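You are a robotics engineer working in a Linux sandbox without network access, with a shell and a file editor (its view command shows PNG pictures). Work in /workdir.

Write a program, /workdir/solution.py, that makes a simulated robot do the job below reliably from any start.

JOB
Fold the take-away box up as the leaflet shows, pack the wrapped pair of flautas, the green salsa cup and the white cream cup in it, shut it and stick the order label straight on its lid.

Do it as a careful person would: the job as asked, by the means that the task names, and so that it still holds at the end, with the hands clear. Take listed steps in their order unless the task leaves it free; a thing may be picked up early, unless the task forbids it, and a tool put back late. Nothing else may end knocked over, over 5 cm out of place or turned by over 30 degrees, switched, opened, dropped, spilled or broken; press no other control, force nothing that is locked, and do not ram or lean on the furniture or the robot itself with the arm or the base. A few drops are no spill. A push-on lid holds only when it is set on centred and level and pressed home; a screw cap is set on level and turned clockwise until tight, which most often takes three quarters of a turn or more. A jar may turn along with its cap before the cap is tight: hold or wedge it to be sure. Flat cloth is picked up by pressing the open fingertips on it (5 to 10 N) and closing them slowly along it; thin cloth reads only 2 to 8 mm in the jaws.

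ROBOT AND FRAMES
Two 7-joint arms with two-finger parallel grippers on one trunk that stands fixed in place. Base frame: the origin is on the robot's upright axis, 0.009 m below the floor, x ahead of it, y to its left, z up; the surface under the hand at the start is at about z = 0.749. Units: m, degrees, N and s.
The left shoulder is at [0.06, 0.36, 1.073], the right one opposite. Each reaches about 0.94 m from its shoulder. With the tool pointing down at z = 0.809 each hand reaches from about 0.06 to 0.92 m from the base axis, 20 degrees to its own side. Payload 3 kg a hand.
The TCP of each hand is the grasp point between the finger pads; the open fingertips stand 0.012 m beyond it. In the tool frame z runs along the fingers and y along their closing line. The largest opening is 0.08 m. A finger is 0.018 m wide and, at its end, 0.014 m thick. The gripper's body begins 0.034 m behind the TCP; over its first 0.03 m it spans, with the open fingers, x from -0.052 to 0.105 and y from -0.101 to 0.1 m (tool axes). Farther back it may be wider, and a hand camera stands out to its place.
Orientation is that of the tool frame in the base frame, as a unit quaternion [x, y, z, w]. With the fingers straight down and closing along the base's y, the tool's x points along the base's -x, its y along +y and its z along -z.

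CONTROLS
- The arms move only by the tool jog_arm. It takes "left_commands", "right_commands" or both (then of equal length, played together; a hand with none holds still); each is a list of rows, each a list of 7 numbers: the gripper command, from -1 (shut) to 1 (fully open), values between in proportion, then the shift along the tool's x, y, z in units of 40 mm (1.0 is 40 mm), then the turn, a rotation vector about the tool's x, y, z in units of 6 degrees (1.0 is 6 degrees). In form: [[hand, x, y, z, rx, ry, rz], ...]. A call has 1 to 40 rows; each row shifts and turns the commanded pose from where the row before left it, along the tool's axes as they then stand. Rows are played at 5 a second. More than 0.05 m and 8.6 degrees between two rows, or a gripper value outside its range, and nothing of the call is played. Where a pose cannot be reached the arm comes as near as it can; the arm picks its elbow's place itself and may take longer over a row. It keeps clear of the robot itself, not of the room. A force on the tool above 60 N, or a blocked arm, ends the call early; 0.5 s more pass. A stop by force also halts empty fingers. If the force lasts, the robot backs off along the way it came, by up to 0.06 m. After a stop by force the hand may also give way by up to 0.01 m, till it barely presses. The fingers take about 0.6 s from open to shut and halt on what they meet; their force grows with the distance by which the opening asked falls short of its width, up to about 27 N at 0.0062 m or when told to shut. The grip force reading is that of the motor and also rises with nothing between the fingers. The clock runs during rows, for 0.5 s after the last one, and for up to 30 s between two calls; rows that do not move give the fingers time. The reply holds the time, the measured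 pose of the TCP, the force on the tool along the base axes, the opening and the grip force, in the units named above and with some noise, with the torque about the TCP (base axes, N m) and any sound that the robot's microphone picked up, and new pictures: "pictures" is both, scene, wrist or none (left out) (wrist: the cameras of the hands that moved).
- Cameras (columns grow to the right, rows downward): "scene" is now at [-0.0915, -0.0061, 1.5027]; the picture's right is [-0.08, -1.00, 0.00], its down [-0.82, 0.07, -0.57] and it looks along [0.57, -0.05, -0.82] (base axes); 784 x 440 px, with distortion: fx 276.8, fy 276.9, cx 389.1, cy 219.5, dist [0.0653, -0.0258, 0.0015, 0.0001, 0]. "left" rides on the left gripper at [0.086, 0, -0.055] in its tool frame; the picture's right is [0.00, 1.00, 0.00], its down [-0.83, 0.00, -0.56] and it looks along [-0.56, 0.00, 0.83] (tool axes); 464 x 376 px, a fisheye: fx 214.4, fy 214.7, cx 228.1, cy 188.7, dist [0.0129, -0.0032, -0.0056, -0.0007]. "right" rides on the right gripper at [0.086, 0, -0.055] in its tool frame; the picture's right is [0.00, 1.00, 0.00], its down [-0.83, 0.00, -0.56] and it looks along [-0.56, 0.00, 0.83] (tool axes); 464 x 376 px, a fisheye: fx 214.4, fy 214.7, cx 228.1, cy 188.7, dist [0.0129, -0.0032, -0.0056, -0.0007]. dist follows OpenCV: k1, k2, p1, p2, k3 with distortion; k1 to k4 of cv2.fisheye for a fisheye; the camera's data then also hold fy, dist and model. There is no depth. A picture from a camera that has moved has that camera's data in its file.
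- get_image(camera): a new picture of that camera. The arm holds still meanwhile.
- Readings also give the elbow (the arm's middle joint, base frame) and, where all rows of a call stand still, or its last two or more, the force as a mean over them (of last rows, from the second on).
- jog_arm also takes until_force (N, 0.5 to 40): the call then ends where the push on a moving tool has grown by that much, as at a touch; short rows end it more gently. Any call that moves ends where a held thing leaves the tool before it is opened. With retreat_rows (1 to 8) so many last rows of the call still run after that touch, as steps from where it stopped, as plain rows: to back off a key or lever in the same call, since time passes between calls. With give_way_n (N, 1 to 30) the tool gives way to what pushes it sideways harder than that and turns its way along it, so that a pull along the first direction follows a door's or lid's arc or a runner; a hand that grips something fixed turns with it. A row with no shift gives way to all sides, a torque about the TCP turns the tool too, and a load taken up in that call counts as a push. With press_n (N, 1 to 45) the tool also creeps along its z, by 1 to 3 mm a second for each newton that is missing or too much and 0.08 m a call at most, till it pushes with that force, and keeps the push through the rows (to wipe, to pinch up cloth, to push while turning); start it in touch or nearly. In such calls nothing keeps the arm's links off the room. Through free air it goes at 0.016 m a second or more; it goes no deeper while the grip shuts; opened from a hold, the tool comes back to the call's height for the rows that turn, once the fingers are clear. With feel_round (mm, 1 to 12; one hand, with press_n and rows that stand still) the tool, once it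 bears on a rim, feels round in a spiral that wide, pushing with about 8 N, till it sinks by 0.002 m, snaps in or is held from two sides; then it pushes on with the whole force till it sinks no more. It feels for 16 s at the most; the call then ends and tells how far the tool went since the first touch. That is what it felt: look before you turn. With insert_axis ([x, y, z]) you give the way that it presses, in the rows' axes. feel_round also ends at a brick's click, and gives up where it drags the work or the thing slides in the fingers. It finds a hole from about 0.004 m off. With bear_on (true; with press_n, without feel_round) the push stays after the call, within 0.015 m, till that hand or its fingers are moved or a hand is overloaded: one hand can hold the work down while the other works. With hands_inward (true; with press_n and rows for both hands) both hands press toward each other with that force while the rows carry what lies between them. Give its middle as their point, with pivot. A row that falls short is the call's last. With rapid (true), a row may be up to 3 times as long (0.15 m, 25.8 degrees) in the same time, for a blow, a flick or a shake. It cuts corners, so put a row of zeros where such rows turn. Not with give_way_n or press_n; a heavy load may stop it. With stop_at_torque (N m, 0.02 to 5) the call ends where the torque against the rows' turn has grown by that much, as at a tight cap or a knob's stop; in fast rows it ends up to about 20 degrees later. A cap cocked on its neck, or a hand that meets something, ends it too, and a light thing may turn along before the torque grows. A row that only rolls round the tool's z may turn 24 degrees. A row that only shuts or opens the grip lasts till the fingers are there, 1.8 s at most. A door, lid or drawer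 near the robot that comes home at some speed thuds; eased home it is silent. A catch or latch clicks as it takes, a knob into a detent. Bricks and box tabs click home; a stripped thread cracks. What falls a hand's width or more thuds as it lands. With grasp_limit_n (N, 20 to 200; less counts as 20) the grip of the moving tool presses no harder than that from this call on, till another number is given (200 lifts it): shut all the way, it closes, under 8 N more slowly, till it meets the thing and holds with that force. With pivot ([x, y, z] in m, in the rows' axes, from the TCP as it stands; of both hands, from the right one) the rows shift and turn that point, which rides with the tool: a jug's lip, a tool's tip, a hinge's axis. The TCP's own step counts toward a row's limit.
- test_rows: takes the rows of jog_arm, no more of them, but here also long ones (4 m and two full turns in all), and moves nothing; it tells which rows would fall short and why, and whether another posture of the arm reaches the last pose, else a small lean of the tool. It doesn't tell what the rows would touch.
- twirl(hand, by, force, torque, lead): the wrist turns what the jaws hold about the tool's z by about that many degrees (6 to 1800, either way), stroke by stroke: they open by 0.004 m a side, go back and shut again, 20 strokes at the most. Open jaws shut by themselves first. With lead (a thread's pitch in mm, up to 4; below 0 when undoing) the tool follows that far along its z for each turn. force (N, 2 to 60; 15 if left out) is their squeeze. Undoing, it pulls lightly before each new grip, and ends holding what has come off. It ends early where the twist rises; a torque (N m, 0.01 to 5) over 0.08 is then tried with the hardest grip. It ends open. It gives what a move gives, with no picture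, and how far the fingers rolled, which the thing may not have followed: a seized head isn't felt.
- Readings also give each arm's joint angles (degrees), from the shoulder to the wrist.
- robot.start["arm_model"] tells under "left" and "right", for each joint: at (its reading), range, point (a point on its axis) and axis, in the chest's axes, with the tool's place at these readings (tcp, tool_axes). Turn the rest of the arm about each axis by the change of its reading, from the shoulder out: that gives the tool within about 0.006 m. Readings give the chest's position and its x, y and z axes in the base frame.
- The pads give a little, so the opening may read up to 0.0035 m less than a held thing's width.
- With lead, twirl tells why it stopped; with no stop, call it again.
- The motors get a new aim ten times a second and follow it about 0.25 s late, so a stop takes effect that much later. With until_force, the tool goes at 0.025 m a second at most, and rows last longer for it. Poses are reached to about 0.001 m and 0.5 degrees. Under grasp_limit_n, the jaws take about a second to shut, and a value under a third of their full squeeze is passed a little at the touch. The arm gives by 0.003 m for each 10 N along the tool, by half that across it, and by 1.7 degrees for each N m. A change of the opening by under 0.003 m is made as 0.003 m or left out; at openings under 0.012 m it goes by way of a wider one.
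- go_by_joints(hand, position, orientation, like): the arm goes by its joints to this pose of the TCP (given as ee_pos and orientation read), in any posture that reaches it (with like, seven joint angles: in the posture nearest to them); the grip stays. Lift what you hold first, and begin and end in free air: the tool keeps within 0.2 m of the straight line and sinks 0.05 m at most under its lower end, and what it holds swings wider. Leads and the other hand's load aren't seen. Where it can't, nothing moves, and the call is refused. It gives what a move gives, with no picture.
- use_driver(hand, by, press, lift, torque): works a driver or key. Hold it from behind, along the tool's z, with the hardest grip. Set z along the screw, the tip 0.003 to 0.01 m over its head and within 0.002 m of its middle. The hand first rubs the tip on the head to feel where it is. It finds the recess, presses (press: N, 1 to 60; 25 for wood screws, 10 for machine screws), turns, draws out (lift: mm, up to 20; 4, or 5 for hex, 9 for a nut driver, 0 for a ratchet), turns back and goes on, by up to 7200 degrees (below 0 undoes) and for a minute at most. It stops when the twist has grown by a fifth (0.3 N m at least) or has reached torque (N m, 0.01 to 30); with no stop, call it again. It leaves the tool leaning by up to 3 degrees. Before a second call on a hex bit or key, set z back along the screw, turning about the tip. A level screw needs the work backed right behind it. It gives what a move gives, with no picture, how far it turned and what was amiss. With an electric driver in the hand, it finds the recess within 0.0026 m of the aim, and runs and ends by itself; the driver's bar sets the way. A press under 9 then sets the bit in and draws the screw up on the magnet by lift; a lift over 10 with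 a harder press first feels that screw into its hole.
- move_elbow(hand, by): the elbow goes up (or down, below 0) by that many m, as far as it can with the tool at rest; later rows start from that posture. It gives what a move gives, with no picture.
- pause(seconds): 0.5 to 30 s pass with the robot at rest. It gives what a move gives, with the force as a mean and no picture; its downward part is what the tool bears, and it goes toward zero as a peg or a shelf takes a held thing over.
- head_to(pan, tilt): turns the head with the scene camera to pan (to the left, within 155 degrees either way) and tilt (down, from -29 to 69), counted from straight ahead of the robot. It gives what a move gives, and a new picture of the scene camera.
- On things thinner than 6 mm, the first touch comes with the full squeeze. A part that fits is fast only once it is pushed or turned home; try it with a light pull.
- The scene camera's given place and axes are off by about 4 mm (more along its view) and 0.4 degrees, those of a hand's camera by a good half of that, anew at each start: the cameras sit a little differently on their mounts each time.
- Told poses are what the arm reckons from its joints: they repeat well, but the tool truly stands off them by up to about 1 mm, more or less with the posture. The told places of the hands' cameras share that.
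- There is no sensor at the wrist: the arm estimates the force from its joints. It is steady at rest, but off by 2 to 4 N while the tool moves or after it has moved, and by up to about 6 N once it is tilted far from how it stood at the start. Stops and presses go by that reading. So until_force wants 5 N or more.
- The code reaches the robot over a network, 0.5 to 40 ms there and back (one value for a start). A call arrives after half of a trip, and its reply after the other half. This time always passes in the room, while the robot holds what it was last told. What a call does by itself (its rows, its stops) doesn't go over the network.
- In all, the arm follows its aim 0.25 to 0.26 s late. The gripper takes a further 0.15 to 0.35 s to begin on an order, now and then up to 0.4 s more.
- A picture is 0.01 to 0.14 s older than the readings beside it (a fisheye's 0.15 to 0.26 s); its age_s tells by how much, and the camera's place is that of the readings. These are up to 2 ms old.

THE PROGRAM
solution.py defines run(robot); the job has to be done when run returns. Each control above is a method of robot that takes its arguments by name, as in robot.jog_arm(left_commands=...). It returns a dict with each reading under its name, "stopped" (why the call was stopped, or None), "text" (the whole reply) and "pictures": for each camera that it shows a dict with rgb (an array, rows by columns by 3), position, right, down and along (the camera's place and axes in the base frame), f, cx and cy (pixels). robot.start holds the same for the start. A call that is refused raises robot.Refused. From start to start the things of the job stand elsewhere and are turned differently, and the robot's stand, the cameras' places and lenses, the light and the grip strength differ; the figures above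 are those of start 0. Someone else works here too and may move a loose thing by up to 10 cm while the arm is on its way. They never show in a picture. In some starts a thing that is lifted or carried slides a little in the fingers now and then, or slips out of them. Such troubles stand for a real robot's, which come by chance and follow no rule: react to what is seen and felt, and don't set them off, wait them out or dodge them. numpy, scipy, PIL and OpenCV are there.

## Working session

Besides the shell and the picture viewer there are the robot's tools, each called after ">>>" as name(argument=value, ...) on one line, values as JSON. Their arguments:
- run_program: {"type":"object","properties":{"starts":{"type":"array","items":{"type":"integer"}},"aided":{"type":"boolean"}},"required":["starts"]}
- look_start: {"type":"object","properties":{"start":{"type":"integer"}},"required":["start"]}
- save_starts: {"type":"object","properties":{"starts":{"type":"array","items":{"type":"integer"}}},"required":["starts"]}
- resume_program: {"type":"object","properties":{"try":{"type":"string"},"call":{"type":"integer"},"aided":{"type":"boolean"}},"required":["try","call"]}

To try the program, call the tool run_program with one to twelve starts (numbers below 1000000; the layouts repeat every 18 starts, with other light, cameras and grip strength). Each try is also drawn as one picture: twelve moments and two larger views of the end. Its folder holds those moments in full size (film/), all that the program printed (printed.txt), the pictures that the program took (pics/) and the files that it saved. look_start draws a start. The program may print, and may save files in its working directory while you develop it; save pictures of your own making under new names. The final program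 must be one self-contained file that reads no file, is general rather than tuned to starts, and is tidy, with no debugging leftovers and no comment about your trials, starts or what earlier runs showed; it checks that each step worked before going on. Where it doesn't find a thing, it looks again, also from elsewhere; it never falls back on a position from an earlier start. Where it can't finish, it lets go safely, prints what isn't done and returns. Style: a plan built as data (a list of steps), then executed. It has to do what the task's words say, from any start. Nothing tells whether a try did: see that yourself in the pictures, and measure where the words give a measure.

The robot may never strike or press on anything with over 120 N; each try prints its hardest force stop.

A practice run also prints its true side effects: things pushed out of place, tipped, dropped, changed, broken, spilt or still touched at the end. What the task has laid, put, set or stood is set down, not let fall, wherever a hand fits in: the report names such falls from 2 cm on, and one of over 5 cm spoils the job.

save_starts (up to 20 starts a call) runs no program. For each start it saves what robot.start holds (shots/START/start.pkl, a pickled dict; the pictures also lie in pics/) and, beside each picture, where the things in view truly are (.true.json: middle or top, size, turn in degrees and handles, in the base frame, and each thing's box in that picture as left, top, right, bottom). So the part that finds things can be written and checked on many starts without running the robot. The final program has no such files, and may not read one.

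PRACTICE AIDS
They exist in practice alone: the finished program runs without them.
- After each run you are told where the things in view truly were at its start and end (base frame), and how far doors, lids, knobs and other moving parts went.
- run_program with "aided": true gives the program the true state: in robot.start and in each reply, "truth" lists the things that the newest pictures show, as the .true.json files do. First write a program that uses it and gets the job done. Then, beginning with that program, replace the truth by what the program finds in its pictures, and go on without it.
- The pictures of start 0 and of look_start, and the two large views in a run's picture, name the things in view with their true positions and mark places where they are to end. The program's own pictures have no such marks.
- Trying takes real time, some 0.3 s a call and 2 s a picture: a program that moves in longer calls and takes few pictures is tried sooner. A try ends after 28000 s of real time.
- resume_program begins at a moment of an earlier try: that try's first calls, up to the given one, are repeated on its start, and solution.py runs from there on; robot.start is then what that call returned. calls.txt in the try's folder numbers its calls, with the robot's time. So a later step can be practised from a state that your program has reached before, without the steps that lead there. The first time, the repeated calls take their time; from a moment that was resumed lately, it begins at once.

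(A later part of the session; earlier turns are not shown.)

>>> run_program(starts=[26,31,18,19,20,21,22,23,24,25,27,28], aided=true)

```text
start 26: the program ran to its end; ended at 168 s after 102 calls; force stops 1, the hardest at 60 N; side effects: order box front is still touched; order box right side is still touched; order box right roll is still touched; picture: runs/116_start26/film.png
truly, at the start (base frame, m): take-away box middle [0.448, -0.156, 0.75], turned -39.0 degrees; wrapped pair of flautas middle [0.579, 0.287, 0.77], turned -91.0 degrees; take-away box inside top [0.45, -0.153, 0.752], turned -39.0 degrees; green salsa cup middle [0.479, 0.327, 0.769], turned -91.0 degrees; white cream cup middle [0.479, 0.25, 0.769], turned -91.0 degrees; order label middle [0.404, -0.467, 0.824], turned -87.0 degrees; take-away box right back ear middle [0.601, -0.161, 0.75], turned to 0.0 degrees (shut 90.0, open 0.0); take-away box right wall top middle [0.577, -0.259, 0.75], turned to 0.0 degrees (shut 90.0, open 0.0); take-away box right outer wall middle [0.55, -0.238, 0.75], turned to 0.0 degrees (shut 90.0, open 0.0); take-away box right inner wall middle [0.604, -0.281, 0.75], turned to 0.0 degrees (shut 90.0, open 0.0); take-away box right lid wing middle [0.65, -0.08, 0.75], turned to 0.0 degrees (shut 90.0, open 0.0); take-away box right front ear middle [0.486, -0.304, 0.75], turned to -0.0 degrees (shut 90.0, open 0.0); take-away box back wall middle [0.506, -0.084, 0.75], turned to -0.0 degrees (shut 90.0, open 0.0); take-away box lid middle [0.563, -0.012, 0.75], turned to 0.0 degrees (shut 90.0, open 0.0); take-away box front wall middle [0.39, -0.229, 0.75], turned to 0.0 degrees (shut 90.0, open 0.0); box leaflet middle [0.877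, -0.166, 0.882], turned -100.0 degrees
truly, at the end (base frame, m): take-away box middle [0.454, -0.04, 0.751], turned -89.0 degrees; wrapped pair of flautas middle [0.579, 0.287, 0.77], turned -91.0 degrees; take-away box inside top [0.458, -0.04, 0.753], turned -89.0 degrees; green salsa cup middle [0.479, 0.327, 0.769], turned -91.0 degrees; order label middle [0.404, -0.467, 0.824], turned -87.0 degrees; take-away box right inner wall middle [0.456, -0.132, 0.783], turned to 90.1 degrees (shut 90.0, open 0.0); take-away box right outer wall middle [0.456, -0.139, 0.782], turned to 89.7 degrees (shut 90.0, open 0.0); take-away box right wall top middle [0.456, -0.136, 0.814], turned to 89.2 degrees (shut 90.0, open 0.0); take-away box left front ear middle [0.39, 0.081, 0.782], turned to 0.0 degrees (shut 90.0, open 0.0); take-away box right back ear middle [0.49, -0.135, 0.781], turned to 89.6 degrees (shut 90.0, open 0.0); take-away box front wall middle [0.392, -0.042, 0.783], turned to 89.4 degrees (shut 90.0, open 0.0); take-away box left outer wall middle [0.452, 0.09, 0.752], turned to 0.3 degrees (shut 90.0, open 0.0); take-away box left wall top middle [0.451, 0.124, 0.753], turned to 1.2 degrees (shut 90.0, open 0.0); take-away box back wall middle [0.516, -0.039, 0.783], turned to 89.0 degrees (shut 90.0, open 0.0); take-away box right lid wing middle [0.52, -0.15, 0.874], turned to 0.1 degrees (shut 90.0, open 0.0); take-away box left back ear middle [0.514, 0.083, 0.782], turned to 0.2 degrees (shut 90.0, open 0.0)
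truly, parts that move: take-away box right back ear turns from 90 (shut) to 0 (open) degrees: 0 at the start, 0 to 131.3 on the way, 89.6 at the end; take-away box right wall top turns from 90 (shut) to 0 (open) degrees: 0 at the start, 0 to 99.4 on the way, 89.2 at the end; take-away box right outer wall turns from 90 (shut) to 0 (open) degrees: 0 at the start, 0 to 90.9 on the way, 89.7 at the end; take-away box right inner wall turns from 90 (shut) to 0 (open) degrees: 0 at the start, 0 to 114.3 on the way, 90.1 at the end; take-away box right lid wing turns from 90 (shut) to 0 (open) degrees: 0 at the start, 0 to 0.1 on the way, 0.1 at the end; take-away box right front ear turns from 90 (shut) to 0 (open) degrees: -0 at the start, -0 to 141.6 on the way, 89.6 at the end; take-away box back wall turns from 90 (shut) to 0 (open) degrees: -0 at the start, -0 to 134.6 on the way, 89 at the end; take-away box lid turns from 90 (shut) to 0 (open) degrees: 0 at the start, 0 to 4.2 on the way, 0.5 at the end
Trying to lock the right side: stopped in row 2 (right hand): the force on the tool passed its limit at 60 N (the readings are from after the stop); the commanded pose is now the measured one

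start 31: the program ran to its end; ended at 675 s after 449 calls; force stops 0; side effects: none; picture: runs/116_start31/film.png
truly, at the start (base frame, m): take-away box middle [0.533, 0.114, 0.746], turned -134.0 degrees; wrapped pair of flautas middle [0.5, 0.517, 0.765], turned -22.0 degrees; take-away box inside top [0.536, 0.111, 0.748], turned -134.0 degrees; green salsa cup middle [0.428, 0.447, 0.765], turned -22.0 degrees; white cream cup middle [0.502, 0.417, 0.765], turned -22.0 degrees; order label middle [0.533, -0.37, 0.82], turned -63.0 degrees; take-away box right back ear middle [0.515, -0.038, 0.746], turned to 0.0 degrees (shut 90.0, open 0.0); take-away box right lid wing middle [0.591, -0.094, 0.746], turned to 0.0 degrees (shut 90.0, open 0.0); take-away box back wall middle [0.6, 0.05, 0.746], turned to -0.0 degrees (shut 90.0, open 0.0); take-away box right outer wall middle [0.443, 0.02, 0.746], turned to 0.0 degrees (shut 90.0, open 0.0); pink prep board middle [0.48, 0.468, 0.749], turned -22.0 degrees; take-away box lid middle [0.666, -0.013, 0.746], turned to 0.0 degrees (shut 90.0, open 0.0); take-away box right wall top middle [0.419, -0.006, 0.746], turned to 0.0 degrees (shut 90.0, open 0.0); take-away box right inner wall middle [0.396, -0.03, 0.746], turned to 0.0 degrees (shut 90.0, open 0.0); take-away box tuck flap middle [0.73, -0.074, 0.746], turned to -0.0 degrees (shut 90.0, open 0.0); take-away box right front ear middle [0.382, 0.088, 0.746], turned to -0.0 degrees (shut 90.0, open 0.0)
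truly, at the end (base frame, m): order label middle [0.454, -0.015, 0.809], turned -90.0 degrees; take-away box right wall top middle [0.453, -0.075, 0.81], turned to 84.2 degrees (shut 90.0, open 0.0); take-away box lid middle [0.454, 0.02, 0.807], turned to 91.5 degrees (shut 90.0, open 0.0); take-away box left wall top middle [0.453, 0.115, 0.81], turned to 88.8 degrees (shut 90.0, open 0.0); take-away box back wall middle [0.514, 0.02, 0.778], turned to 90.7 degrees (shut 90.0, open 0.0); take-away box right outer wall middle [0.453, -0.079, 0.778], turned to 89.6 degrees (shut 90.0, open 0.0); take-away box right lid wing middle [0.454, -0.068, 0.784], turned to 89.1 degrees (shut 90.0, open 0.0); take-away box right inner wall middle [0.453, -0.072, 0.779], turned to 95.2 degrees (shut 90.0, open 0.0); take-away box left inner wall middle [0.453, 0.111, 0.779], turned to 90.5 degrees (shut 90.0, open 0.0); take-away box left outer wall middle [0.453, 0.118, 0.778], turned to 89.6 degrees (shut 90.0, open 0.0); take-away box tuck flap middle [0.395, 0.02, 0.777], turned to 88.1 degrees (shut 90.0, open 0.0); take-away box front wall middle [0.391, 0.02, 0.778], turned to 89.4 degrees (shut 90.0, open 0.0); label feeder middle [0.556, -0.358, 0.782], turned -63.0 degrees; box leaflet middle [0.944, 0.131, 0.878], turned -86.0 degrees
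truly, parts that move: take-away box right back ear turns from 90 (shut) to 0 (open) degrees: 0 at the start, 0 to 131.3 on the way, 89.6 at the end; take-away box right lid wing turns from 90 (shut) to 0 (open) degrees: 0 at the start, 0 to 147.4 on the way, 89.1 at the end; take-away box back wall turns from 90 (shut) to 0 (open) degrees: -0 at the start, -0 to 134.8 on the way, 90.7 at the end; take-away box right outer wall turns from 90 (shut) to 0 (open) degrees: 0 at the start, 0 to 91 on the way, 89.6 at the end; take-away box lid turns from 90 (shut) to 0 (open) degrees: 0 at the start, -100.2 to 91.5 on the way, 91.5 at the end; take-away box right wall top turns from 90 (shut) to 0 (open) degrees: 0 at the start, 0 to 98.9 on the way, 84.2 at the end; take-away box right inner wall turns from 90 (shut) to 0 (open) degrees: 0 at the start, 0 to 113.6 on the way, 95.2 at the end; take-away box tuck flap turns from 90 (shut) to 0 (open) degrees: -0 at the start, -0 to 124.5 on the way, 88.1 at the end

start 18: the program ran to its end; ended at 668 s after 450 calls; force stops 0; side effects: none; picture: runs/116_start18/film.png
truly, at the start (base frame, m): take-away box middle [0.387, -0.082, 0.75], turned -80.0 degrees; wrapped pair of flautas middle [0.486, 0.282, 0.77], turned -81.0 degrees; take-away box inside top [0.391, -0.081, 0.752], turned -80.0 degrees; green salsa cup middle [0.379, 0.308, 0.769], turned -81.0 degrees; white cream cup middle [0.393, 0.223, 0.769], turned -81.0 degrees; order label middle [0.407, -0.47, 0.824], turned -85.0 degrees; pink prep board middle [0.428, 0.272, 0.753], turned -81.0 degrees; take-away box right lid wing middle [0.588, -0.159, 0.75], turned to 0.0 degrees (shut 90.0, open 0.0); striped tortilla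 cloth middle [0.624, 0.428, 0.767], its own corners [[0.728, 0.387, 0.753], [0.68, 0.469, 0.755], [0.574, 0.402, 0.756], [0.661, 0.422, 0.771]], 19% lying open; take-away box left lid wing middle [0.551, 0.059, 0.75], turned to 0.0 degrees (shut 90.0, open 0.0); take-away box right back ear middle [0.498, -0.187, 0.75], turned to 0.0 degrees (shut 90.0, open 0.0); take-away box left back ear middle [0.456, 0.054, 0.75], turned to 0.0 degrees (shut 90.0, open 0.0); box leaflet middle [0.822, -0.069, 0.881], turned -96.0 degrees; take-away box lid middle [0.568, -0.05, 0.75], turned to -0.0 degrees (shut 90.0, open 0.0); take-away box tuck flap middle [0.655, -0.036, 0.75], turned to -0.0 degrees (shut 90.0, open 0.0); take-away box left inner wall middle [0.353, 0.115, 0.75], turned to 0.0 degrees (shut 90.0, open 0.0)
truly, at the end (base frame, m): order label middle [0.417, -0.017, 0.813], turned -90.0 degrees; take-away box right wall top middle [0.416, -0.075, 0.813], turned to 89.9 degrees (shut 90.0, open 0.0); take-away box lid middle [0.417, 0.02, 0.811], turned to 91.5 degrees (shut 90.0, open 0.0); take-away box left wall top middle [0.417, 0.115, 0.813], turned to 90.7 degrees (shut 90.0, open 0.0); take-away box back wall middle [0.477, 0.02, 0.782], turned to 90.7 degrees (shut 90.0, open 0.0); take-away box right outer wall middle [0.416, -0.079, 0.782], turned to 89.6 degrees (shut 90.0, open 0.0); take-away box right lid wing middle [0.416, -0.067, 0.787], turned to 89.0 degrees (shut 90.0, open 0.0); take-away box right inner wall middle [0.416, -0.071, 0.782], turned to 89.5 degrees (shut 90.0, open 0.0); take-away box left inner wall middle [0.417, 0.111, 0.782], turned to 88.7 degrees (shut 90.0, open 0.0); take-away box left outer wall middle [0.417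, 0.119, 0.782], turned to 89.6 degrees (shut 90.0, open 0.0); take-away box tuck flap middle [0.357, 0.02, 0.78], turned to 88.1 degrees (shut 90.0, open 0.0); take-away box front wall middle [0.354, 0.02, 0.781], turned to 89.4 degrees (shut 90.0, open 0.0); pink prep board middle [0.428, 0.273, 0.753], turned -81.0 degrees; label feeder middle [0.433, -0.468, 0.786], turned -85.0 degrees; box leaflet middle [0.822, -0.069, 0.881], turned -96.0 degrees; striped tortilla cloth middle [0.624, 0.428, 0.767], its own corners [[0.728, 0.387, 0.753], [0.68, 0.469, 0.755], [0.574, 0.402, 0.756], [0.661, 0.422, 0.771]], 19% lying open
truly, parts that move: take-away box right lid wing turns from 90 (shut) to 0 (open) degrees: 0 at the start, -0.7 to 145.5 on the way, 89 at the end; take-away box left lid wing turns from 90 (shut) to 0 (open) degrees: 0 at the start, -4.1 to 144.4 on the way, 89 at the end; take-away box right back ear turns from 90 (shut) to 0 (open) degrees: 0 at the start, 0 to 131.9 on the way, 89.5 at the end; take-away box left back ear turns from 90 (shut) to 0 (open) degrees: 0 at the start, 0 to 135.5 on the way, 89.5 at the end; take-away box lid turns from 90 (shut) to 0 (open) degrees: -0 at the start, -100.3 to 91.5 on the way, 91.5 at the end; take-away box tuck flap turns from 90 (shut) to 0 (open) degrees: -0 at the start, -0 to 124.8 on the way, 88.1 at the end; take-away box left inner wall turns from 90 (shut) to 0 (open) degrees: 0 at the start, 0 to 110.3 on the way, 88.7 at the end; take-away box left wall top turns from 90 (shut) to 0 (open) degrees: 0 at the start, 0 to 99.4 on the way, 90.7 at the end

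start 19: the program ran to its end; ended at 664 s after 437 calls; force stops 0; side effects: none; picture: runs/116_start19/film.png
truly, at the start (base frame, m): take-away box middle [0.5, -0.257, 0.743], turned -62.0 degrees; wrapped pair of flautas middle [0.571, 0.17, 0.762], turned -91.0 degrees; take-away box inside top [0.504, -0.255, 0.744], turned -62.0 degrees; green salsa cup middle [0.477, 0.214, 0.762], turned -91.0 degrees; white cream cup middle [0.475, 0.13, 0.762], turned -91.0 degrees; order label middle [0.431, -0.565, 0.817], turned -98.0 degrees; pink prep board middle [0.516, 0.171, 0.745], turned -91.0 degrees; take-away box front wall middle [0.418, -0.3, 0.743], turned to 0.0 degrees (shut 90.0, open 0.0); take-away box left inner wall middle [0.408, -0.08, 0.743], turned to 0.0 degrees (shut 90.0, open 0.0); take-away box left back ear middle [0.525, -0.106, 0.743], turned to 0.0 degrees (shut 90.0, open 0.0); take-away box right front ear middle [0.476, -0.408, 0.743], turned to -0.0 degrees (shut 90.0, open 0.0); take-away box left wall top middle [0.424, -0.111, 0.743], turned to 0.0 degrees (shut 90.0, open 0.0); take-away box left lid wing middle [0.613, -0.073, 0.743], turned to 0.0 degrees (shut 90.0, open 0.0); take-away box left outer wall middle [0.44, -0.141, 0.743], turned to 0.0 degrees (shut 90.0, open 0.0); take-away box right outer wall middle [0.561, -0.372, 0.743], turned to 0.0 degrees (shut 90.0, open 0.0); take-away box left front ear middle [0.362, -0.191, 0.743], turned to -0.0 degrees (shut 90.0, open 0.0)
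truly, at the end (base frame, m): order label middle [0.455, -0.091, 0.806], turned -92.0 degrees; take-away box right wall top middle [0.451, -0.15, 0.806], turned to 88.2 degrees (shut 90.0, open 0.0); take-away box lid middle [0.453, -0.055, 0.804], turned to 91.5 degrees (shut 90.0, open 0.0); take-away box left wall top middle [0.454, 0.041, 0.806], turned to 89.7 degrees (shut 90.0, open 0.0); take-away box back wall middle [0.514, -0.056, 0.775], turned to 90.7 degrees (shut 90.0, open 0.0); take-away box right outer wall middle [0.451, -0.153, 0.775], turned to 89.6 degrees (shut 90.0, open 0.0); take-away box right lid wing middle [0.452, -0.142, 0.78], turned to 89.1 degrees (shut 90.0, open 0.0); take-away box right inner wall middle [0.451, -0.146, 0.775], turned to 91.1 degrees (shut 90.0, open 0.0); take-away box left inner wall middle [0.454, 0.037, 0.775], turned to 89.6 degrees (shut 90.0, open 0.0); take-away box left outer wall middle [0.454, 0.044, 0.775], turned to 89.6 degrees (shut 90.0, open 0.0); take-away box tuck flap middle [0.394, -0.054, 0.773], turned to 88.1 degrees (shut 90.0, open 0.0); take-away box front wall middle [0.391, -0.054, 0.774], turned to 89.4 degrees (shut 90.0, open 0.0); pink prep board middle [0.516, 0.171, 0.745], turned -91.0 degrees; label feeder middle [0.456, -0.569, 0.779], turned -98.0 degrees
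truly, parts that move: take-away box front wall turns from 90 (shut) to 0 (open) degrees: 0 at the start, -13.7 to 90 on the way, 89.4 at the end; take-away box left inner wall turns from 90 (shut) to 0 (open) degrees: 0 at the start, 0 to 108 on the way, 89.6 at the end; take-away box left back ear turns from 90 (shut) to 0 (open) degrees: 0 at the start, 0 to 137.1 on the way, 89.5 at the end; take-away box right front ear turns from 90 (shut) to 0 (open) degrees: -0 at the start, -0 to 138.5 on the way, 89.5 at the end; take-away box left wall top turns from 90 (shut) to 0 (open) degrees: 0 at the start, 0 to 99.3 on the way, 89.7 at the end; take-away box left lid wing turns from 90 (shut) to 0 (open) degrees: 0 at the start, -4.1 to 144.4 on the way, 89.1 at the end; take-away box left outer wall turns from 90 (shut) to 0 (open) degrees: 0 at the start, -0.2 to 90.4 on the way, 89.6 at the end; take-away box right outer wall turns from 90 (shut) to 0 (open) degrees: 0 at the start, 0 to 90.7 on the way, 89.6 at the end

start 20: the program ran to its end; ended at 239 s after 145 calls; force stops 1, the hardest at 60 N; side effects: order box left roll is still touched; picture: runs/116_start20/film.png
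truly, at the start (base frame, m): take-away box middle [0.484, -0.249, 0.751], turned -120.0 degrees; wrapped pair of flautas middle [0.453, 0.158, 0.77], turned 64.0 degrees; take-away box inside top [0.487, -0.251, 0.753], turned -120.0 degrees; green salsa cup middle [0.526, 0.074, 0.769], turned 64.0 degrees; white cream cup middle [0.563, 0.151, 0.769], turned 64.0 degrees; order label middle [0.526, -0.589, 0.825], turned -68.0 degrees; pink prep board middle [0.506, 0.132, 0.754], turned 64.0 degrees; take-away box left inner wall middle [0.585, -0.077, 0.751], turned to 0.0 degrees (shut 90.0, open 0.0); take-away box left front ear middle [0.467, -0.097, 0.751], turned to -0.0 degrees (shut 90.0, open 0.0); take-away box left wall top middle [0.568, -0.107, 0.751], turned to 0.0 degrees (shut 90.0, open 0.0); take-away box right outer wall middle [0.418, -0.361, 0.751], turned to 0.0 degrees (shut 90.0, open 0.0); take-away box back wall middle [0.564, -0.296, 0.751], turned to -0.0 degrees (shut 90.0, open 0.0); take-away box right back ear middle [0.501, -0.401, 0.751], turned to 0.0 degrees (shut 90.0, open 0.0); take-away box left outer wall middle [0.55, -0.137, 0.751], turned to 0.0 degrees (shut 90.0, open 0.0); take-away box right wall top middle [0.4, -0.391, 0.751], turned to 0.0 degrees (shut 90.0, open 0.0); take-away box front wall middle [0.404, -0.202, 0.751], turned to 0.0 degrees (shut 90.0, open 0.0)
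truly, at the end (base frame, m): take-away box middle [0.447, -0.28, 0.751], turned -91.0 degrees; wrapped pair of flautas middle [0.453, 0.158, 0.77], turned 64.0 degrees; take-away box inside top [0.451, -0.28, 0.753], turned -91.0 degrees; green salsa cup middle [0.526, 0.075, 0.769], turned 64.0 degrees; white cream cup middle [0.563, 0.151, 0.769], turned 64.0 degrees; order label middle [0.526, -0.589, 0.825], turned -68.0 degrees; take-away box left inner wall middle [0.448, -0.188, 0.783], turned to 87.6 degrees (shut 90.0, open 0.0); take-away box left outer wall middle [0.449, -0.181, 0.783], turned to 89.6 degrees (shut 90.0, open 0.0); take-away box left front ear middle [0.414, -0.184, 0.782], turned to 89.5 degrees (shut 90.0, open 0.0); take-away box left wall top middle [0.448, -0.184, 0.814], turned to 91.8 degrees (shut 90.0, open 0.0); take-away box front wall middle [0.385, -0.279, 0.783], turned to 88.7 degrees (shut 90.0, open 0.0); take-away box back wall middle [0.509, -0.28, 0.783], turned to 88.6 degrees (shut 90.0, open 0.0); take-away box left lid wing middle [0.514, -0.17, 0.875], turned to -1.4 degrees (shut 90.0, open 0.0); take-away box right lid wing middle [0.511, -0.391, 0.875], turned to 0.1 degrees (shut 90.0, open 0.0); take-away box lid middle [0.512, -0.28, 0.874], turned to -0.7 degrees (shut 90.0, open 0.0); take-away box right wall top middle [0.446, -0.375, 0.815], turned to 87.3 degrees (shut 90.0, open 0.0)
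truly, parts that move: take-away box left inner wall turns from 90 (shut) to 0 (open) degrees: 0 at the start, -1.3 to 111.1 on the way, 87.6 at the end; take-away box left front ear turns from 90 (shut) to 0 (open) degrees: -0 at the start, -0 to 139.2 on the way, 89.5 at the end; take-away box left wall top turns from 90 (shut) to 0 (open) degrees: 0 at the start, 0 to 99 on the way, 91.8 at the end; take-away box right outer wall turns from 90 (shut) to 0 (open) degrees: 0 at the start, 0 to 90.9 on the way, 89.5 at the end; take-away box back wall turns from 90 (shut) to 0 (open) degrees: -0 at the start, -0 to 134.4 on the way, 88.6 at the end; take-away box right back ear turns from 90 (shut) to 0 (open) degrees: 0 at the start, 0 to 131.1 on the way, 89.5 at the end; take-away box left outer wall turns from 90 (shut) to 0 (open) degrees: 0 at the start, -0.5 to 90.5 on the way, 89.6 at the end; take-away box right wall top turns from 90 (shut) to 0 (open) degrees: 0 at the start, 0 to 98.8 on the way, 87.3 at the end
Trying to lock the left side: stopped in row 3 (left hand): the force on the tool passed its limit at 60 N (the readings are from after the stop); the commanded pose is now the measured one

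start 21: the program ran to its end; ended at 669 s after 454 calls; force stops 0; side effects: none; picture: runs/116_start21/film.png
truly, at the start (base frame, m): take-away box middle [0.405, -0.004, 0.738], turned -112.0 degrees; wrapped pair of flautas middle [0.313, 0.335, 0.758], turned 85.0 degrees; take-away box inside top [0.408, -0.005, 0.74], turned -112.0 degrees; green salsa cup middle [0.407, 0.286, 0.757], turned 85.0 degrees; white cream cup middle [0.415, 0.367, 0.757], turned 85.0 degrees; order label middle [0.51, -0.446, 0.812], turned -47.0 degrees; take-away box back wall middle [0.491, -0.039, 0.738], turned to -0.0 degrees (shut 90.0, open 0.0); take-away box right back ear middle [0.444, -0.152, 0.738], turned to 0.0 degrees (shut 90.0, open 0.0); take-away box lid middle [0.576, -0.073, 0.738], turned to -0.0 degrees (shut 90.0, open 0.0); take-away box right lid wing middle [0.535, -0.176, 0.738], turned to 0.0 degrees (shut 90.0, open 0.0); take-away box right outer wall middle [0.356, -0.124, 0.738], turned to 0.0 degrees (shut 90.0, open 0.0); take-away box left inner wall middle [0.479, 0.181, 0.738], turned to 0.0 degrees (shut 90.0, open 0.0); pink prep board middle [0.37, 0.33, 0.741], turned 85.0 degrees; take-away box left back ear middle [0.535, 0.075, 0.738], turned to 0.0 degrees (shut 90.0, open 0.0); take-away box right wall top middle [0.343, -0.157, 0.738], turned to 0.0 degrees (shut 90.0, open 0.0); take-away box left lid wing middle [0.618, 0.029, 0.738], turned to 0.0 degrees (shut 90.0, open 0.0)
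truly, at the end (base frame, m): order label middle [0.455, -0.024, 0.801], turned -91.0 degrees; take-away box right wall top middle [0.452, -0.085, 0.801], turned to 88.8 degrees (shut 90.0, open 0.0); take-away box lid middle [0.454, 0.01, 0.799], turned to 91.5 degrees (shut 90.0, open 0.0); take-away box left wall top middle [0.454, 0.105, 0.801], turned to 91.7 degrees (shut 90.0, open 0.0); take-away box right outer wall middle [0.452, -0.088, 0.77], turned to 89.6 degrees (shut 90.0, open 0.0); take-away box back wall middle [0.514, 0.009, 0.77], turned to 90.7 degrees (shut 90.0, open 0.0); take-away box right lid wing middle [0.453, -0.077, 0.775], turned to 89.1 degrees (shut 90.0, open 0.0); take-away box right inner wall middle [0.452, -0.081, 0.77], turned to 90.5 degrees (shut 90.0, open 0.0); take-away box left inner wall middle [0.454, 0.102, 0.77], turned to 87.7 degrees (shut 90.0, open 0.0); take-away box left outer wall middle [0.454, 0.109, 0.77], turned to 89.6 degrees (shut 90.0, open 0.0); take-away box tuck flap middle [0.395, 0.011, 0.768], turned to 88.1 degrees (shut 90.0, open 0.0); take-away box front wall middle [0.391, 0.011, 0.769], turned to 89.4 degrees (shut 90.0, open 0.0); label feeder middle [0.53, -0.428, 0.774], turned -47.0 degrees; box leaflet middle [0.871, 0.045, 0.869], turned -70.0 degrees; pink prep board middle [0.37, 0.33, 0.741], turned 85.0 degrees
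truly, parts that move: take-away box back wall turns from 90 (shut) to 0 (open) degrees: -0 at the start, -0 to 135.2 on the way, 90.7 at the end; take-away box right back ear turns from 90 (shut) to 0 (open) degrees: 0 at the start, 0 to 131.5 on the way, 89.5 at the end; take-away box lid turns from 90 (shut) to 0 (open) degrees: -0 at the start, -100.4 to 91.5 on the way, 91.5 at the end; take-away box right lid wing turns from 90 (shut) to 0 (open) degrees: 0 at the start, 0 to 143.4 on the way, 89.1 at the end; take-away box right outer wall turns from 90 (shut) to 0 (open) degrees: 0 at the start, 0 to 91 on the way, 89.6 at the end; take-away box left inner wall turns from 90 (shut) to 0 (open) degrees: 0 at the start, 0 to 112.3 on the way, 87.7 at the end; take-away box left back ear turns from 90 (shut) to 0 (open) degrees: 0 at the start, -0.1 to 134.6 on the way, 89.5 at the end; take-away box right wall top turns from 90 (shut) to 0 (open) degrees: 0 at the start, 0 to 99.4 on the way, 88.8 at the end

start 22: the program ran to its end; ended at 666 s after 447 calls; force stops 0; side effects: none; picture: runs/116_start22/film.png
truly, at the start (base frame, m): take-away box middle [0.425, -0.015, 0.746], turned -76.0 degrees; wrapped pair of flautas middle [0.558, 0.384, 0.766], turned -82.0 degrees; take-away box inside top [0.429, -0.014, 0.747], turned -76.0 degrees; green salsa cup middle [0.46, 0.411, 0.765], turned -82.0 degrees; white cream cup middle [0.471, 0.332, 0.765], turned -82.0 degrees; order label middle [0.485, -0.372, 0.819], turned -89.0 degrees; take-away box right back ear middle [0.543, -0.112, 0.746], turned to 0.0 degrees (shut 90.0, open 0.0); take-away box right lid wing middle [0.632, -0.078, 0.746], turned to 0.0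 degrees (shut 90.0, open 0.0); take-away box right wall top middle [0.465, -0.175, 0.746], turned to 0.0 degrees (shut 90.0, open 0.0); take-away box right inner wall middle [0.473, -0.209, 0.746], turned to 0.0 degrees (shut 90.0, open 0.0); take-away box right outer wall middle [0.456, -0.142, 0.746], turned to 0.0 degrees (shut 90.0, open 0.0); take-away box back wall middle [0.516, 0.007, 0.746], turned to -0.0 degrees (shut 90.0, open 0.0); take-away box lid middle [0.604, 0.029, 0.746], turned to -0.0 degrees (shut 90.0, open 0.0); pink prep board middle [0.505, 0.377, 0.748], turned -82.0 degrees; label feeder middle [0.511, -0.372, 0.782], turned -89.0 degrees; take-away box right front ear middle [0.365, -0.156, 0.746], turned to -0.0 degrees (shut 90.0, open 0.0)
truly, at the end (base frame, m): order label middle [0.454, 0.08, 0.808], turned -92.0 degrees; take-away box right wall top middle [0.452, 0.022, 0.809], turned to 89.4 degrees (shut 90.0, open 0.0); take-away box lid middle [0.455, 0.117, 0.806], turned to 91.5 degrees (shut 90.0, open 0.0); take-away box left wall top middle [0.457, 0.213, 0.809], turned to 90.4 degrees (shut 90.0, open 0.0); take-away box back wall middle [0.515, 0.116, 0.777], turned to 90.7 degrees (shut 90.0, open 0.0); take-away box right outer wall middle [0.452, 0.019, 0.777], turned to 89.6 degrees (shut 90.0, open 0.0); take-away box right lid wing middle [0.453, 0.03, 0.783], turned to 89.0 degrees (shut 90.0, open 0.0); take-away box right inner wall middle [0.452, 0.026, 0.778], turned to 89.9 degrees (shut 90.0, open 0.0); take-away box left inner wall middle [0.457, 0.209, 0.778], turned to 89.0 degrees (shut 90.0, open 0.0); take-away box left outer wall middle [0.457, 0.216, 0.777], turned to 89.6 degrees (shut 90.0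, open 0.0); take-away box tuck flap middle [0.396, 0.119, 0.776], turned to 88.1 degrees (shut 90.0, open 0.0); take-away box front wall middle [0.393, 0.119, 0.777], turned to 89.4 degrees (shut 90.0, open 0.0); pink prep board middle [0.505, 0.376, 0.748], turned -82.0 degrees; label feeder middle [0.511, -0.372, 0.782], turned -89.0 degrees; box leaflet middle [0.891, -0.002, 0.877], turned -90.0 degrees
truly, parts that move: take-away box right back ear turns from 90 (shut) to 0 (open) degrees: 0 at the start, 0 to 129.1 on the way, 89.5 at the end; take-away box right lid wing turns from 90 (shut) to 0 (open) degrees: 0 at the start, -0.1 to 146.8 on the way, 89 at the end; take-away box right wall top turns from 90 (shut) to 0 (open) degrees: 0 at the start, 0 to 99.3 on the way, 89.4 at the end; take-away box right inner wall turns from 90 (shut) to 0 (open) degrees: 0 at the start, 0 to 105.7 on the way, 89.9 at the end; take-away box right outer wall turns from 90 (shut) to 0 (open) degrees: 0 at the start, 0 to 91 on the way, 89.6 at the end; take-away box back wall turns from 90 (shut) to 0 (open) degrees: -0 at the start, -0 to 131.5 on the way, 90.7 at the end; take-away box lid turns from 90 (shut) to 0 (open) degrees: -0 at the start, -99.6 to 91.5 on the way, 91.5 at the end; take-away box right front ear turns from 90 (shut) to 0 (open) degrees: -0 at the start, -0 to 142.7 on the way, 89.5 at the end

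start 23: the program ran to its end; ended at 654 s after 442 calls; force stops 0; side effects: none; picture: runs/116_start23/film.png
truly, at the start (base frame, m): take-away box middle [0.393, -0.104, 0.746], turned -121.0 degrees; wrapped pair of flautas middle [0.416, 0.273, 0.766], turned 8.0 degrees; take-away box inside top [0.396, -0.106, 0.748], turned -121.0 degrees; green salsa cup middle [0.389, 0.175, 0.766], turned 8.0 degrees; white cream cup middle [0.469, 0.186, 0.766], turned 8.0 degrees; order label middle [0.417, -0.53, 0.82], turned -77.0 degrees; take-away box tuck flap middle [0.626, -0.244, 0.746], turned to -0.0 degrees (shut 90.0, open 0.0); take-away box lid middle [0.551, -0.199, 0.746], turned to -0.0 degrees (shut 90.0, open 0.0); take-away box right lid wing middle [0.495, -0.294, 0.746], turned to 0.0 degrees (shut 90.0, open 0.0); pink prep board middle [0.423, 0.22, 0.749], turned 8.0 degrees; take-away box left lid wing middle [0.608, -0.105, 0.746], turned to 0.0 degrees (shut 90.0, open 0.0); striped tortilla cloth middle [0.602, 0.394, 0.763], its own corners [[0.71, 0.364, 0.749], [0.654, 0.441, 0.752], [0.556, 0.364, 0.752], [0.64, 0.392, 0.767]], 19% lying open; take-away box back wall middle [0.473, -0.152, 0.746], turned to -0.0 degrees (shut 90.0, open 0.0); take-away box right back ear middle [0.408, -0.256, 0.746], turned to 0.0 degrees (shut 90.0, open 0.0); take-away box left inner wall middle [0.495, 0.067, 0.746], turned to 0.0 degrees (shut 90.0, open 0.0); box leaflet middle [0.874, -0.152, 0.877], turned -81.0 degrees
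truly, at the end (base frame, m): order label middle [0.447, -0.056, 0.809], turned -90.0 degrees; take-away box right wall top middle [0.447, -0.115, 0.809], turned to 90.3 degrees (shut 90.0, open 0.0); take-away box lid middle [0.447, -0.02, 0.807], turned to 91.5 degrees (shut 90.0, open 0.0); take-away box left wall top middle [0.447, 0.075, 0.809], turned to 89.0 degrees (shut 90.0, open 0.0); take-away box back wall middle [0.508, -0.02, 0.778], turned to 90.7 degrees (shut 90.0, open 0.0); take-away box right outer wall middle [0.447, -0.119, 0.778], turned to 89.6 degrees (shut 90.0, open 0.0); take-away box right lid wing middle [0.447, -0.107, 0.784], turned to 89.0 degrees (shut 90.0, open 0.0); take-away box right inner wall middle [0.447, -0.111, 0.778], turned to 89.1 degrees (shut 90.0, open 0.0); take-away box left inner wall middle [0.447, 0.071, 0.778], turned to 90.4 degrees (shut 90.0, open 0.0); take-away box left outer wall middle [0.447, 0.078, 0.778], turned to 89.6 degrees (shut 90.0, open 0.0); take-away box tuck flap middle [0.388, -0.02, 0.777], turned to 88.1 degrees (shut 90.0, open 0.0); take-away box front wall middle [0.385, -0.02, 0.778], turned to 89.4 degrees (shut 90.0, open 0.0); pink prep board middle [0.423, 0.22, 0.749], turned 8.0 degrees; label feeder middle [0.443, -0.524, 0.782], turned -77.0 degrees; box leaflet middle [0.874, -0.152, 0.877], turned -81.0 degrees; striped tortilla cloth middle [0.602, 0.394, 0.763], its own corners [[0.71, 0.364, 0.749], [0.654, 0.441, 0.752], [0.556, 0.364, 0.752], [0.64, 0.392, 0.767]], 19% lying open
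truly, parts that move: take-away box tuck flap turns from 90 (shut) to 0 (open) degrees: -0 at the start, -0 to 124 on the way, 88.1 at the end; take-away box lid turns from 90 (shut) to 0 (open) degrees: -0 at the start, -98.7 to 91.5 on the way, 91.5 at the end; take-away box right lid wing turns from 90 (shut) to 0 (open) degrees: 0 at the start, -0.9 to 145.7 on the way, 89 at the end; take-away box left lid wing turns from 90 (shut) to 0 (open) degrees: 0 at the start, -3.7 to 146 on the way, 89.1 at the end; take-away box back wall turns from 90 (shut) to 0 (open) degrees: -0 at the start, -0 to 134.4 on the way, 90.7 at the end; take-away box right back ear turns from 90 (shut) to 0 (open) degrees: 0 at the start, 0 to 130.3 on the way, 89.5 at the end; take-away box left inner wall turns from 90 (shut) to 0 (open) degrees: 0 at the start, 0 to 108.7 on the way, 90.4 at the end; take-away box left front ear turns from 90 (shut) to 0 (open) degrees: -0 at the start, -0 to 141.8 on the way, 89.5 at the end

start 24: the program ran to its end; ended at 171 s after 102 calls; force stops 1, the hardest at 92 N; side effects: order box front is still touched; order box right side is still touched; order box right roll is still touched; picture: runs/116_start24/film.png
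truly, at the start (base frame, m): take-away box middle [0.438, -0.119, 0.732], turned -45.0 degrees; wrapped pair of flautas middle [0.424, 0.421, 0.753], turned -25.0 degrees; take-away box inside top [0.44, -0.116, 0.734], turned -45.0 degrees; green salsa cup middle [0.351, 0.355, 0.752], turned -25.0 degrees; white cream cup middle [0.421, 0.323, 0.752], turned -25.0 degrees; order label middle [0.381, -0.426, 0.806], turned -105.0 degrees; take-away box right back ear middle [0.589, -0.139, 0.732], turned to 0.0 degrees (shut 90.0, open 0.0); take-away box right lid wing middle [0.646, -0.064, 0.732], turned to 0.0 degrees (shut 90.0, open 0.0); take-away box right wall top middle [0.555, -0.234, 0.732], turned to 0.0 degrees (shut 90.0, open 0.0); take-away box right outer wall middle [0.53, -0.21, 0.732], turned to 0.0 degrees (shut 90.0, open 0.0); take-away box right inner wall middle [0.58, -0.258, 0.732], turned to 0.0 degrees (shut 90.0, open 0.0); box leaflet middle [0.855, -0.06, 0.864], turned -82.0 degrees; take-away box back wall middle [0.503, -0.052, 0.732], turned to -0.0 degrees (shut 90.0, open 0.0); take-away box lid middle [0.567, 0.013, 0.732], turned to 0.0 degrees (shut 90.0, open 0.0); pink prep board middle [0.402, 0.374, 0.735], turned -25.0 degrees; striped tortilla cloth middle [0.652, 0.457, 0.749], its own corners [[0.755, 0.413, 0.735], [0.709, 0.497, 0.738], [0.602, 0.433, 0.739], [0.689, 0.45, 0.753]], 19% lying open
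truly, at the end (base frame, m): take-away box middle [0.44, -0.015, 0.733], turned -90.0 degrees; wrapped pair of flautas middle [0.424, 0.421, 0.753], turned -25.0 degrees; take-away box inside top [0.444, -0.015, 0.735], turned -90.0 degrees; green salsa cup middle [0.351, 0.355, 0.752], turned -25.0 degrees; white cream cup middle [0.421, 0.323, 0.752], turned -25.0 degrees; order label middle [0.381, -0.426, 0.806], turned -105.0 degrees; take-away box right inner wall middle [0.441, -0.106, 0.764], turned to 86.0 degrees (shut 90.0, open 0.0); take-away box right outer wall middle [0.441, -0.114, 0.764], turned to 89.7 degrees (shut 90.0, open 0.0); take-away box right wall top middle [0.441, -0.11, 0.795], turned to 93.3 degrees (shut 90.0, open 0.0); take-away box left front ear middle [0.378, 0.107, 0.764], turned to 0.1 degrees (shut 90.0, open 0.0); take-away box right back ear middle [0.475, -0.11, 0.763], turned to 89.6 degrees (shut 90.0, open 0.0); take-away box front wall middle [0.379, -0.015, 0.764], turned to 89.3 degrees (shut 90.0, open 0.0); take-away box left outer wall middle [0.44, 0.115, 0.734], turned to 0.5 degrees (shut 90.0, open 0.0); take-away box left wall top middle [0.439, 0.15, 0.734], turned to 1.2 degrees (shut 90.0, open 0.0); take-away box back wall middle [0.502, -0.015, 0.765], turned to 89.8 degrees (shut 90.0, open 0.0); take-away box right lid wing middle [0.504, -0.125, 0.856], turned to -1.0 degrees (shut 90.0, open 0.0)
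truly, parts that move: take-away box right back ear turns from 90 (shut) to 0 (open) degrees: 0 at the start, 0 to 129 on the way, 89.6 at the end; take-away box right lid wing turns from 90 (shut) to 0 (open) degrees: 0 at the start, -1 to 0.3 on the way, -1 at the end; take-away box right wall top turns from 90 (shut) to 0 (open) degrees: 0 at the start, -0.1 to 99.4 on the way, 93.3 at the end; take-away box right outer wall turns from 90 (shut) to 0 (open) degrees: 0 at the start, -0.2 to 90.9 on the way, 89.7 at the end; take-away box right inner wall turns from 90 (shut) to 0 (open) degrees: 0 at the start, 0 to 111.3 on the way, 86 at the end; take-away box back wall turns from 90 (shut) to 0 (open) degrees: -0 at the start, -0 to 134.4 on the way, 89.8 at the end; take-away box lid turns from 90 (shut) to 0 (open) degrees: 0 at the start, 0 to 3.6 on the way, 0.6 at the end; take-away box right front ear turns from 90 (shut) to 0 (open) degrees: -0 at the start, -0 to 139.5 on the way, 89.6 at the end
Trying to lock the right side: stopped in row 3 (right hand): the force on the tool passed its limit at 92 N (the readings are from after the stop); the commanded pose is now the measured one

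start 25: the program ran to its end; ended at 669 s after 446 calls; force stops 0; side effects: none; picture: runs/116_start25/film.png
truly, at the start (base frame, m): take-away box middle [0.571, -0.103, 0.742], turned -148.0 degrees; wrapped pair of flautas middle [0.519, 0.273, 0.761], turned 2.0 degrees; take-away box inside top [0.573, -0.106, 0.743], turned -148.0 degrees; green salsa cup middle [0.48, 0.174, 0.761], turned 2.0 degrees; white cream cup middle [0.565, 0.177, 0.761], turned 2.0 degrees; order label middle [0.439, -0.562, 0.815], turned -115.0 degrees; pink prep board middle [0.521, 0.217, 0.744], turned 2.0 degrees; striped tortilla cloth middle [0.804, 0.313, 0.758], its own corners [[0.905, 0.265, 0.744], [0.863, 0.35, 0.747], [0.753, 0.291, 0.748], [0.841, 0.305, 0.763]], 19% lying open; take-away box left front ear middle [0.627, 0.04, 0.742], turned to -0.0 degrees (shut 90.0, open 0.0); take-away box right lid wing middle [0.574, -0.318, 0.742], turned to 0.0 degrees (shut 90.0, open 0.0); take-away box lid middle [0.668, -0.26, 0.742], turned to 0.0 degrees (shut 90.0, open 0.0); take-away box right back ear middle [0.515, -0.245, 0.742], turned to 0.0 degrees (shut 90.0, open 0.0); take-away box left inner wall middle [0.741, 0.002, 0.742], turned to 0.0 degrees (shut 90.0, open 0.0); take-away box left wall top middle [0.711, -0.016, 0.742], turned to 0.0 degrees (shut 90.0, open 0.0); take-away box back wall middle [0.62, -0.182, 0.742], turned to -0.0 degrees (shut 90.0, open 0.0); take-away box tuck flap middle [0.714, -0.335, 0.742], turned to -0.0 degrees (shut 90.0, open 0.0)
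truly, at the end (base frame, m): order label middle [0.473, -0.06, 0.804], turned -91.0 degrees; take-away box right wall top middle [0.473, -0.117, 0.805], turned to 88.8 degrees (shut 90.0, open 0.0); take-away box lid middle [0.474, -0.022, 0.802], turned to 91.5 degrees (shut 90.0, open 0.0); take-away box left wall top middle [0.473, 0.074, 0.805], turned to 88.3 degrees (shut 90.0, open 0.0); take-away box back wall middle [0.534, -0.022, 0.773], turned to 90.7 degrees (shut 90.0, open 0.0); take-away box right outer wall middle [0.473, -0.12, 0.773], turned to 89.6 degrees (shut 90.0, open 0.0); take-away box right lid wing middle [0.474, -0.109, 0.779], turned to 89.1 degrees (shut 90.0, open 0.0); take-away box right inner wall middle [0.473, -0.113, 0.774], turned to 90.6 degrees (shut 90.0, open 0.0); take-away box left inner wall middle [0.473, 0.07, 0.774], turned to 91.1 degrees (shut 90.0, open 0.0); take-away box left outer wall middle [0.473, 0.077, 0.773], turned to 89.6 degrees (shut 90.0, open 0.0); take-away box tuck flap middle [0.414, -0.022, 0.772], turned to 88.1 degrees (shut 90.0, open 0.0); take-away box front wall middle [0.411, -0.022, 0.773], turned to 89.4 degrees (shut 90.0, open 0.0); pink prep board middle [0.521, 0.216, 0.744], turned 2.0 degrees; label feeder middle [0.463, -0.574, 0.778], turned -115.0 degrees; striped tortilla cloth middle [0.804, 0.313, 0.758], its own corners [[0.905, 0.265, 0.744], [0.863, 0.35, 0.747], [0.753, 0.291, 0.748], [0.841, 0.305, 0.763]], 19% lying open
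truly, parts that move: take-away box left front ear turns from 90 (shut) to 0 (open) degrees: -0 at the start, -0 to 141.5 on the way, 89.5 at the end; take-away box right lid wing turns from 90 (shut) to 0 (open) degrees: 0 at the start, 0 to 144.8 on the way, 89.1 at the end; take-away box lid turns from 90 (shut) to 0 (open) degrees: 0 at the start, -100.1 to 91.5 on the way, 91.5 at the end; take-away box right back ear turns from 90 (shut) to 0 (open) degrees: 0 at the start, 0 to 131.3 on the way, 89.5 at the end; take-away box left inner wall turns from 90 (shut) to 0 (open) degrees: 0 at the start, 0 to 112.3 on the way, 91.1 at the end; take-away box left wall top turns from 90 (shut) to 0 (open) degrees: 0 at the start, 0 to 98.9 on the way, 88.3 at the end; take-away box back wall turns from 90 (shut) to 0 (open) degrees: -0 at the start, -0 to 134.7 on the way, 90.7 at the end; take-away box tuck flap turns from 90 (shut) to 0 (open) degrees: -0 at the start, -0 to 124.5 on the way, 88.1 at the end

start 27: the program ran to its end; ended at 665 s after 449 calls; force stops 0; side effects: none; picture: runs/116_start27/film.png
truly, at the start (base frame, m): take-away box middle [0.531, 0.013, 0.749], turned -56.0 degrees; wrapped pair of flautas middle [0.447, 0.337, 0.768], turned 107.0 degrees; take-away box inside top [0.534, 0.015, 0.75], turned -56.0 degrees; green salsa cup middle [0.552, 0.327, 0.767], turned 107.0 degrees; white cream cup middle [0.53, 0.402, 0.767], turned 107.0 degrees; order label middle [0.5, -0.428, 0.822], turned -59.0 degrees; pink prep board middle [0.501, 0.353, 0.751], turned 107.0 degrees; take-away box right inner wall middle [0.641, -0.153, 0.749], turned to 0.0 degrees (shut 90.0, open 0.0); take-away box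 right wall top middle [0.622, -0.124, 0.749], turned to 0.0 degrees (shut 90.0, open 0.0); take-away box right outer wall middle [0.603, -0.095, 0.749], turned to 0.0 degrees (shut 90.0, open 0.0); box leaflet middle [0.896, -0.093, 0.88], turned -101.0 degrees; striped tortilla cloth middle [0.671, 0.527, 0.765], its own corners [[0.779, 0.495, 0.751], [0.724, 0.573, 0.754], [0.624, 0.497, 0.755], [0.709, 0.524, 0.77]], 19% lying open; take-away box right front ear middle [0.522, -0.139, 0.749], turned to -0.0 degrees (shut 90.0, open 0.0); take-away box right back ear middle [0.675, -0.038, 0.749], turned to 0.0 degrees (shut 90.0, open 0.0); take-away box left lid wing middle [0.624, 0.208, 0.749], turned to 0.0 degrees (shut 90.0, open 0.0); take-away box left back ear middle [0.54, 0.166, 0.749], turned to 0.0 degrees (shut 90.0, open 0.0)
truly, at the end (base frame, m): order label middle [0.45, 0.01, 0.811], turned -90.0 degrees; take-away box right wall top middle [0.446, -0.052, 0.812], turned to 87.9 degrees (shut 90.0, open 0.0); take-away box lid middle [0.447, 0.043, 0.809], turned to 91.5 degrees (shut 90.0, open 0.0); take-away box left wall top middle [0.446, 0.138, 0.812], turned to 89.3 degrees (shut 90.0, open 0.0); take-away box back wall middle [0.507, 0.043, 0.78], turned to 90.7 degrees (shut 90.0, open 0.0); take-away box right outer wall middle [0.446, -0.056, 0.781], turned to 89.6 degrees (shut 90.0, open 0.0); take-away box right lid wing middle [0.447, -0.044, 0.786], turned to 89.1 degrees (shut 90.0, open 0.0); take-away box right inner wall middle [0.446, -0.048, 0.781], turned to 91.4 degrees (shut 90.0, open 0.0); take-away box left inner wall middle [0.446, 0.134, 0.781], turned to 90.1 degrees (shut 90.0, open 0.0); take-away box left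 outer wall middle [0.446, 0.142, 0.781], turned to 89.6 degrees (shut 90.0, open 0.0); take-away box tuck flap middle [0.387, 0.043, 0.779], turned to 88.1 degrees (shut 90.0, open 0.0); take-away box front wall middle [0.384, 0.043, 0.78], turned to 89.4 degrees (shut 90.0, open 0.0); label feeder middle [0.523, -0.415, 0.785], turned -59.0 degrees; pink prep board middle [0.502, 0.356, 0.751], turned 106.0 degrees; box leaflet middle [0.896, -0.093, 0.88], turned -101.0 degrees
truly, parts that move: take-away box right inner wall turns from 90 (shut) to 0 (open) degrees: 0 at the start, 0 to 110.6 on the way, 91.4 at the end; take-away box right wall top turns from 90 (shut) to 0 (open) degrees: 0 at the start, 0 to 99.1 on the way, 87.9 at the end; take-away box right outer wall turns from 90 (shut) to 0 (open) degrees: 0 at the start, -0.2 to 90.9 on the way, 89.6 at the end; take-away box right front ear turns from 90 (shut) to 0 (open) degrees: -0 at the start, -0 to 142.6 on the way, 89.5 at the end; take-away box right back ear turns from 90 (shut) to 0 (open) degrees: 0 at the start, 0 to 132.7 on the way, 89.5 at the end; take-away box left lid wing turns from 90 (shut) to 0 (open) degrees: 0 at the start, -4.8 to 147 on the way, 89.1 at the end; take-away box left back ear turns from 90 (shut) to 0 (open) degrees: 0 at the start, 0 to 132.5 on the way, 89.5 at the end; take-away box left inner wall turns from 90 (shut) to 0 (open) degrees: 0 at the start, 0 to 110.9 on the way, 90.1 at the end

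start 28: the program ran to its end; ended at 658 s after 436 calls; force stops 0; side effects: none; picture: runs/116_start28/film.png
truly, at the start (base frame, m): take-away box middle [0.503, -0.11, 0.74], turned -121.0 degrees; wrapped pair of flautas middle [0.575, 0.246, 0.759], turned -94.0 degrees; take-away box inside top [0.506, -0.112, 0.742], turned -121.0 degrees; green salsa cup middle [0.479, 0.291, 0.758], turned -94.0 degrees; white cream cup middle [0.474, 0.216, 0.758], turned -94.0 degrees; order label middle [0.492, -0.474, 0.814], turned -126.0 degrees; take-away box right lid wing middle [0.604, -0.301, 0.74], turned to 0.0 degrees (shut 90.0, open 0.0); take-away box right back ear middle [0.518, -0.262, 0.74], turned to 0.0 degrees (shut 90.0, open 0.0); pink prep board middle [0.518, 0.25, 0.743], turned -94.0 degrees; take-away box lid middle [0.66, -0.206, 0.74], turned to -0.0 degrees (shut 90.0, open 0.0); take-away box back wall middle [0.583, -0.158, 0.74], turned to -0.0 degrees (shut 90.0, open 0.0); take-away box tuck flap middle [0.735, -0.252, 0.74], turned to -0.0 degrees (shut 90.0, open 0.0); take-away box right outer wall middle [0.435, -0.221, 0.74], turned to 0.0 degrees (shut 90.0, open 0.0); take-away box right wall top middle [0.417, -0.25, 0.74], turned to 0.0 degrees (shut 90.0, open 0.0); label feeder middle [0.513, -0.489, 0.776], turned -126.0 degrees; take-away box right inner wall middle [0.399, -0.28, 0.74], turned to 0.0 degrees (shut 90.0, open 0.0)
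truly, at the end (base frame, m): order label middle [0.45, -0.06, 0.803], turned -92.0 degrees; take-away box right wall top middle [0.448, -0.119, 0.803], turned to 89.1 degrees (shut 90.0, open 0.0); take-away box lid middle [0.451, -0.023, 0.801], turned to 91.5 degrees (shut 90.0, open 0.0); take-away box left wall top middle [0.452, 0.072, 0.803], turned to 88.4 degrees (shut 90.0, open 0.0); take-away box back wall middle [0.511, -0.025, 0.772], turned to 90.7 degrees (shut 90.0, open 0.0); take-away box right outer wall middle [0.448, -0.122, 0.772], turned to 89.6 degrees (shut 90.0, open 0.0); take-away box right lid wing middle [0.449, -0.111, 0.777], turned to 89.1 degrees (shut 90.0, open 0.0); take-away box right inner wall middle [0.448, -0.115, 0.772], turned to 90.3 degrees (shut 90.0, open 0.0); take-away box left inner wall middle [0.452, 0.068, 0.772], turned to 91.0 degrees (shut 90.0, open 0.0); take-away box left outer wall middle [0.452, 0.075, 0.772], turned to 89.6 degrees (shut 90.0, open 0.0); take-away box tuck flap middle [0.392, -0.022, 0.77], turned to 88.1 degrees (shut 90.0, open 0.0); take-away box front wall middle [0.388, -0.022, 0.771], turned to 89.4 degrees (shut 90.0, open 0.0); label feeder middle [0.514, -0.49, 0.776], turned -125.0 degrees; pink prep board middle [0.518, 0.25, 0.743], turned -94.0 degrees
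truly, parts that move: take-away box right lid wing turns from 90 (shut) to 0 (open) degrees: 0 at the start, 0 to 145.3 on the way, 89.1 at the end; take-away box right back ear turns from 90 (shut) to 0 (open) degrees: 0 at the start, 0 to 129.6 on the way, 89.5 at the end; take-away box lid turns from 90 (shut) to 0 (open) degrees: -0 at the start, -100.7 to 91.5 on the way, 91.5 at the end; take-away box back wall turns from 90 (shut) to 0 (open) degrees: -0 at the start, -0 to 134.4 on the way, 90.7 at the end; take-away box tuck flap turns from 90 (shut) to 0 (open) degrees: -0 at the start, -0 to 124.5 on the way, 88.1 at the end; take-away box right outer wall turns from 90 (shut) to 0 (open) degrees: 0 at the start, 0 to 90.9 on the way, 89.6 at the end; take-away box right wall top turns from 90 (shut) to 0 (open) degrees: 0 at the start, 0 to 97.9 on the way, 89.1 at the end; take-away box right inner wall turns from 90 (shut) to 0 (open) degrees: 0 at the start, 0 to 109.4 on the way, 90.3 at the end
```

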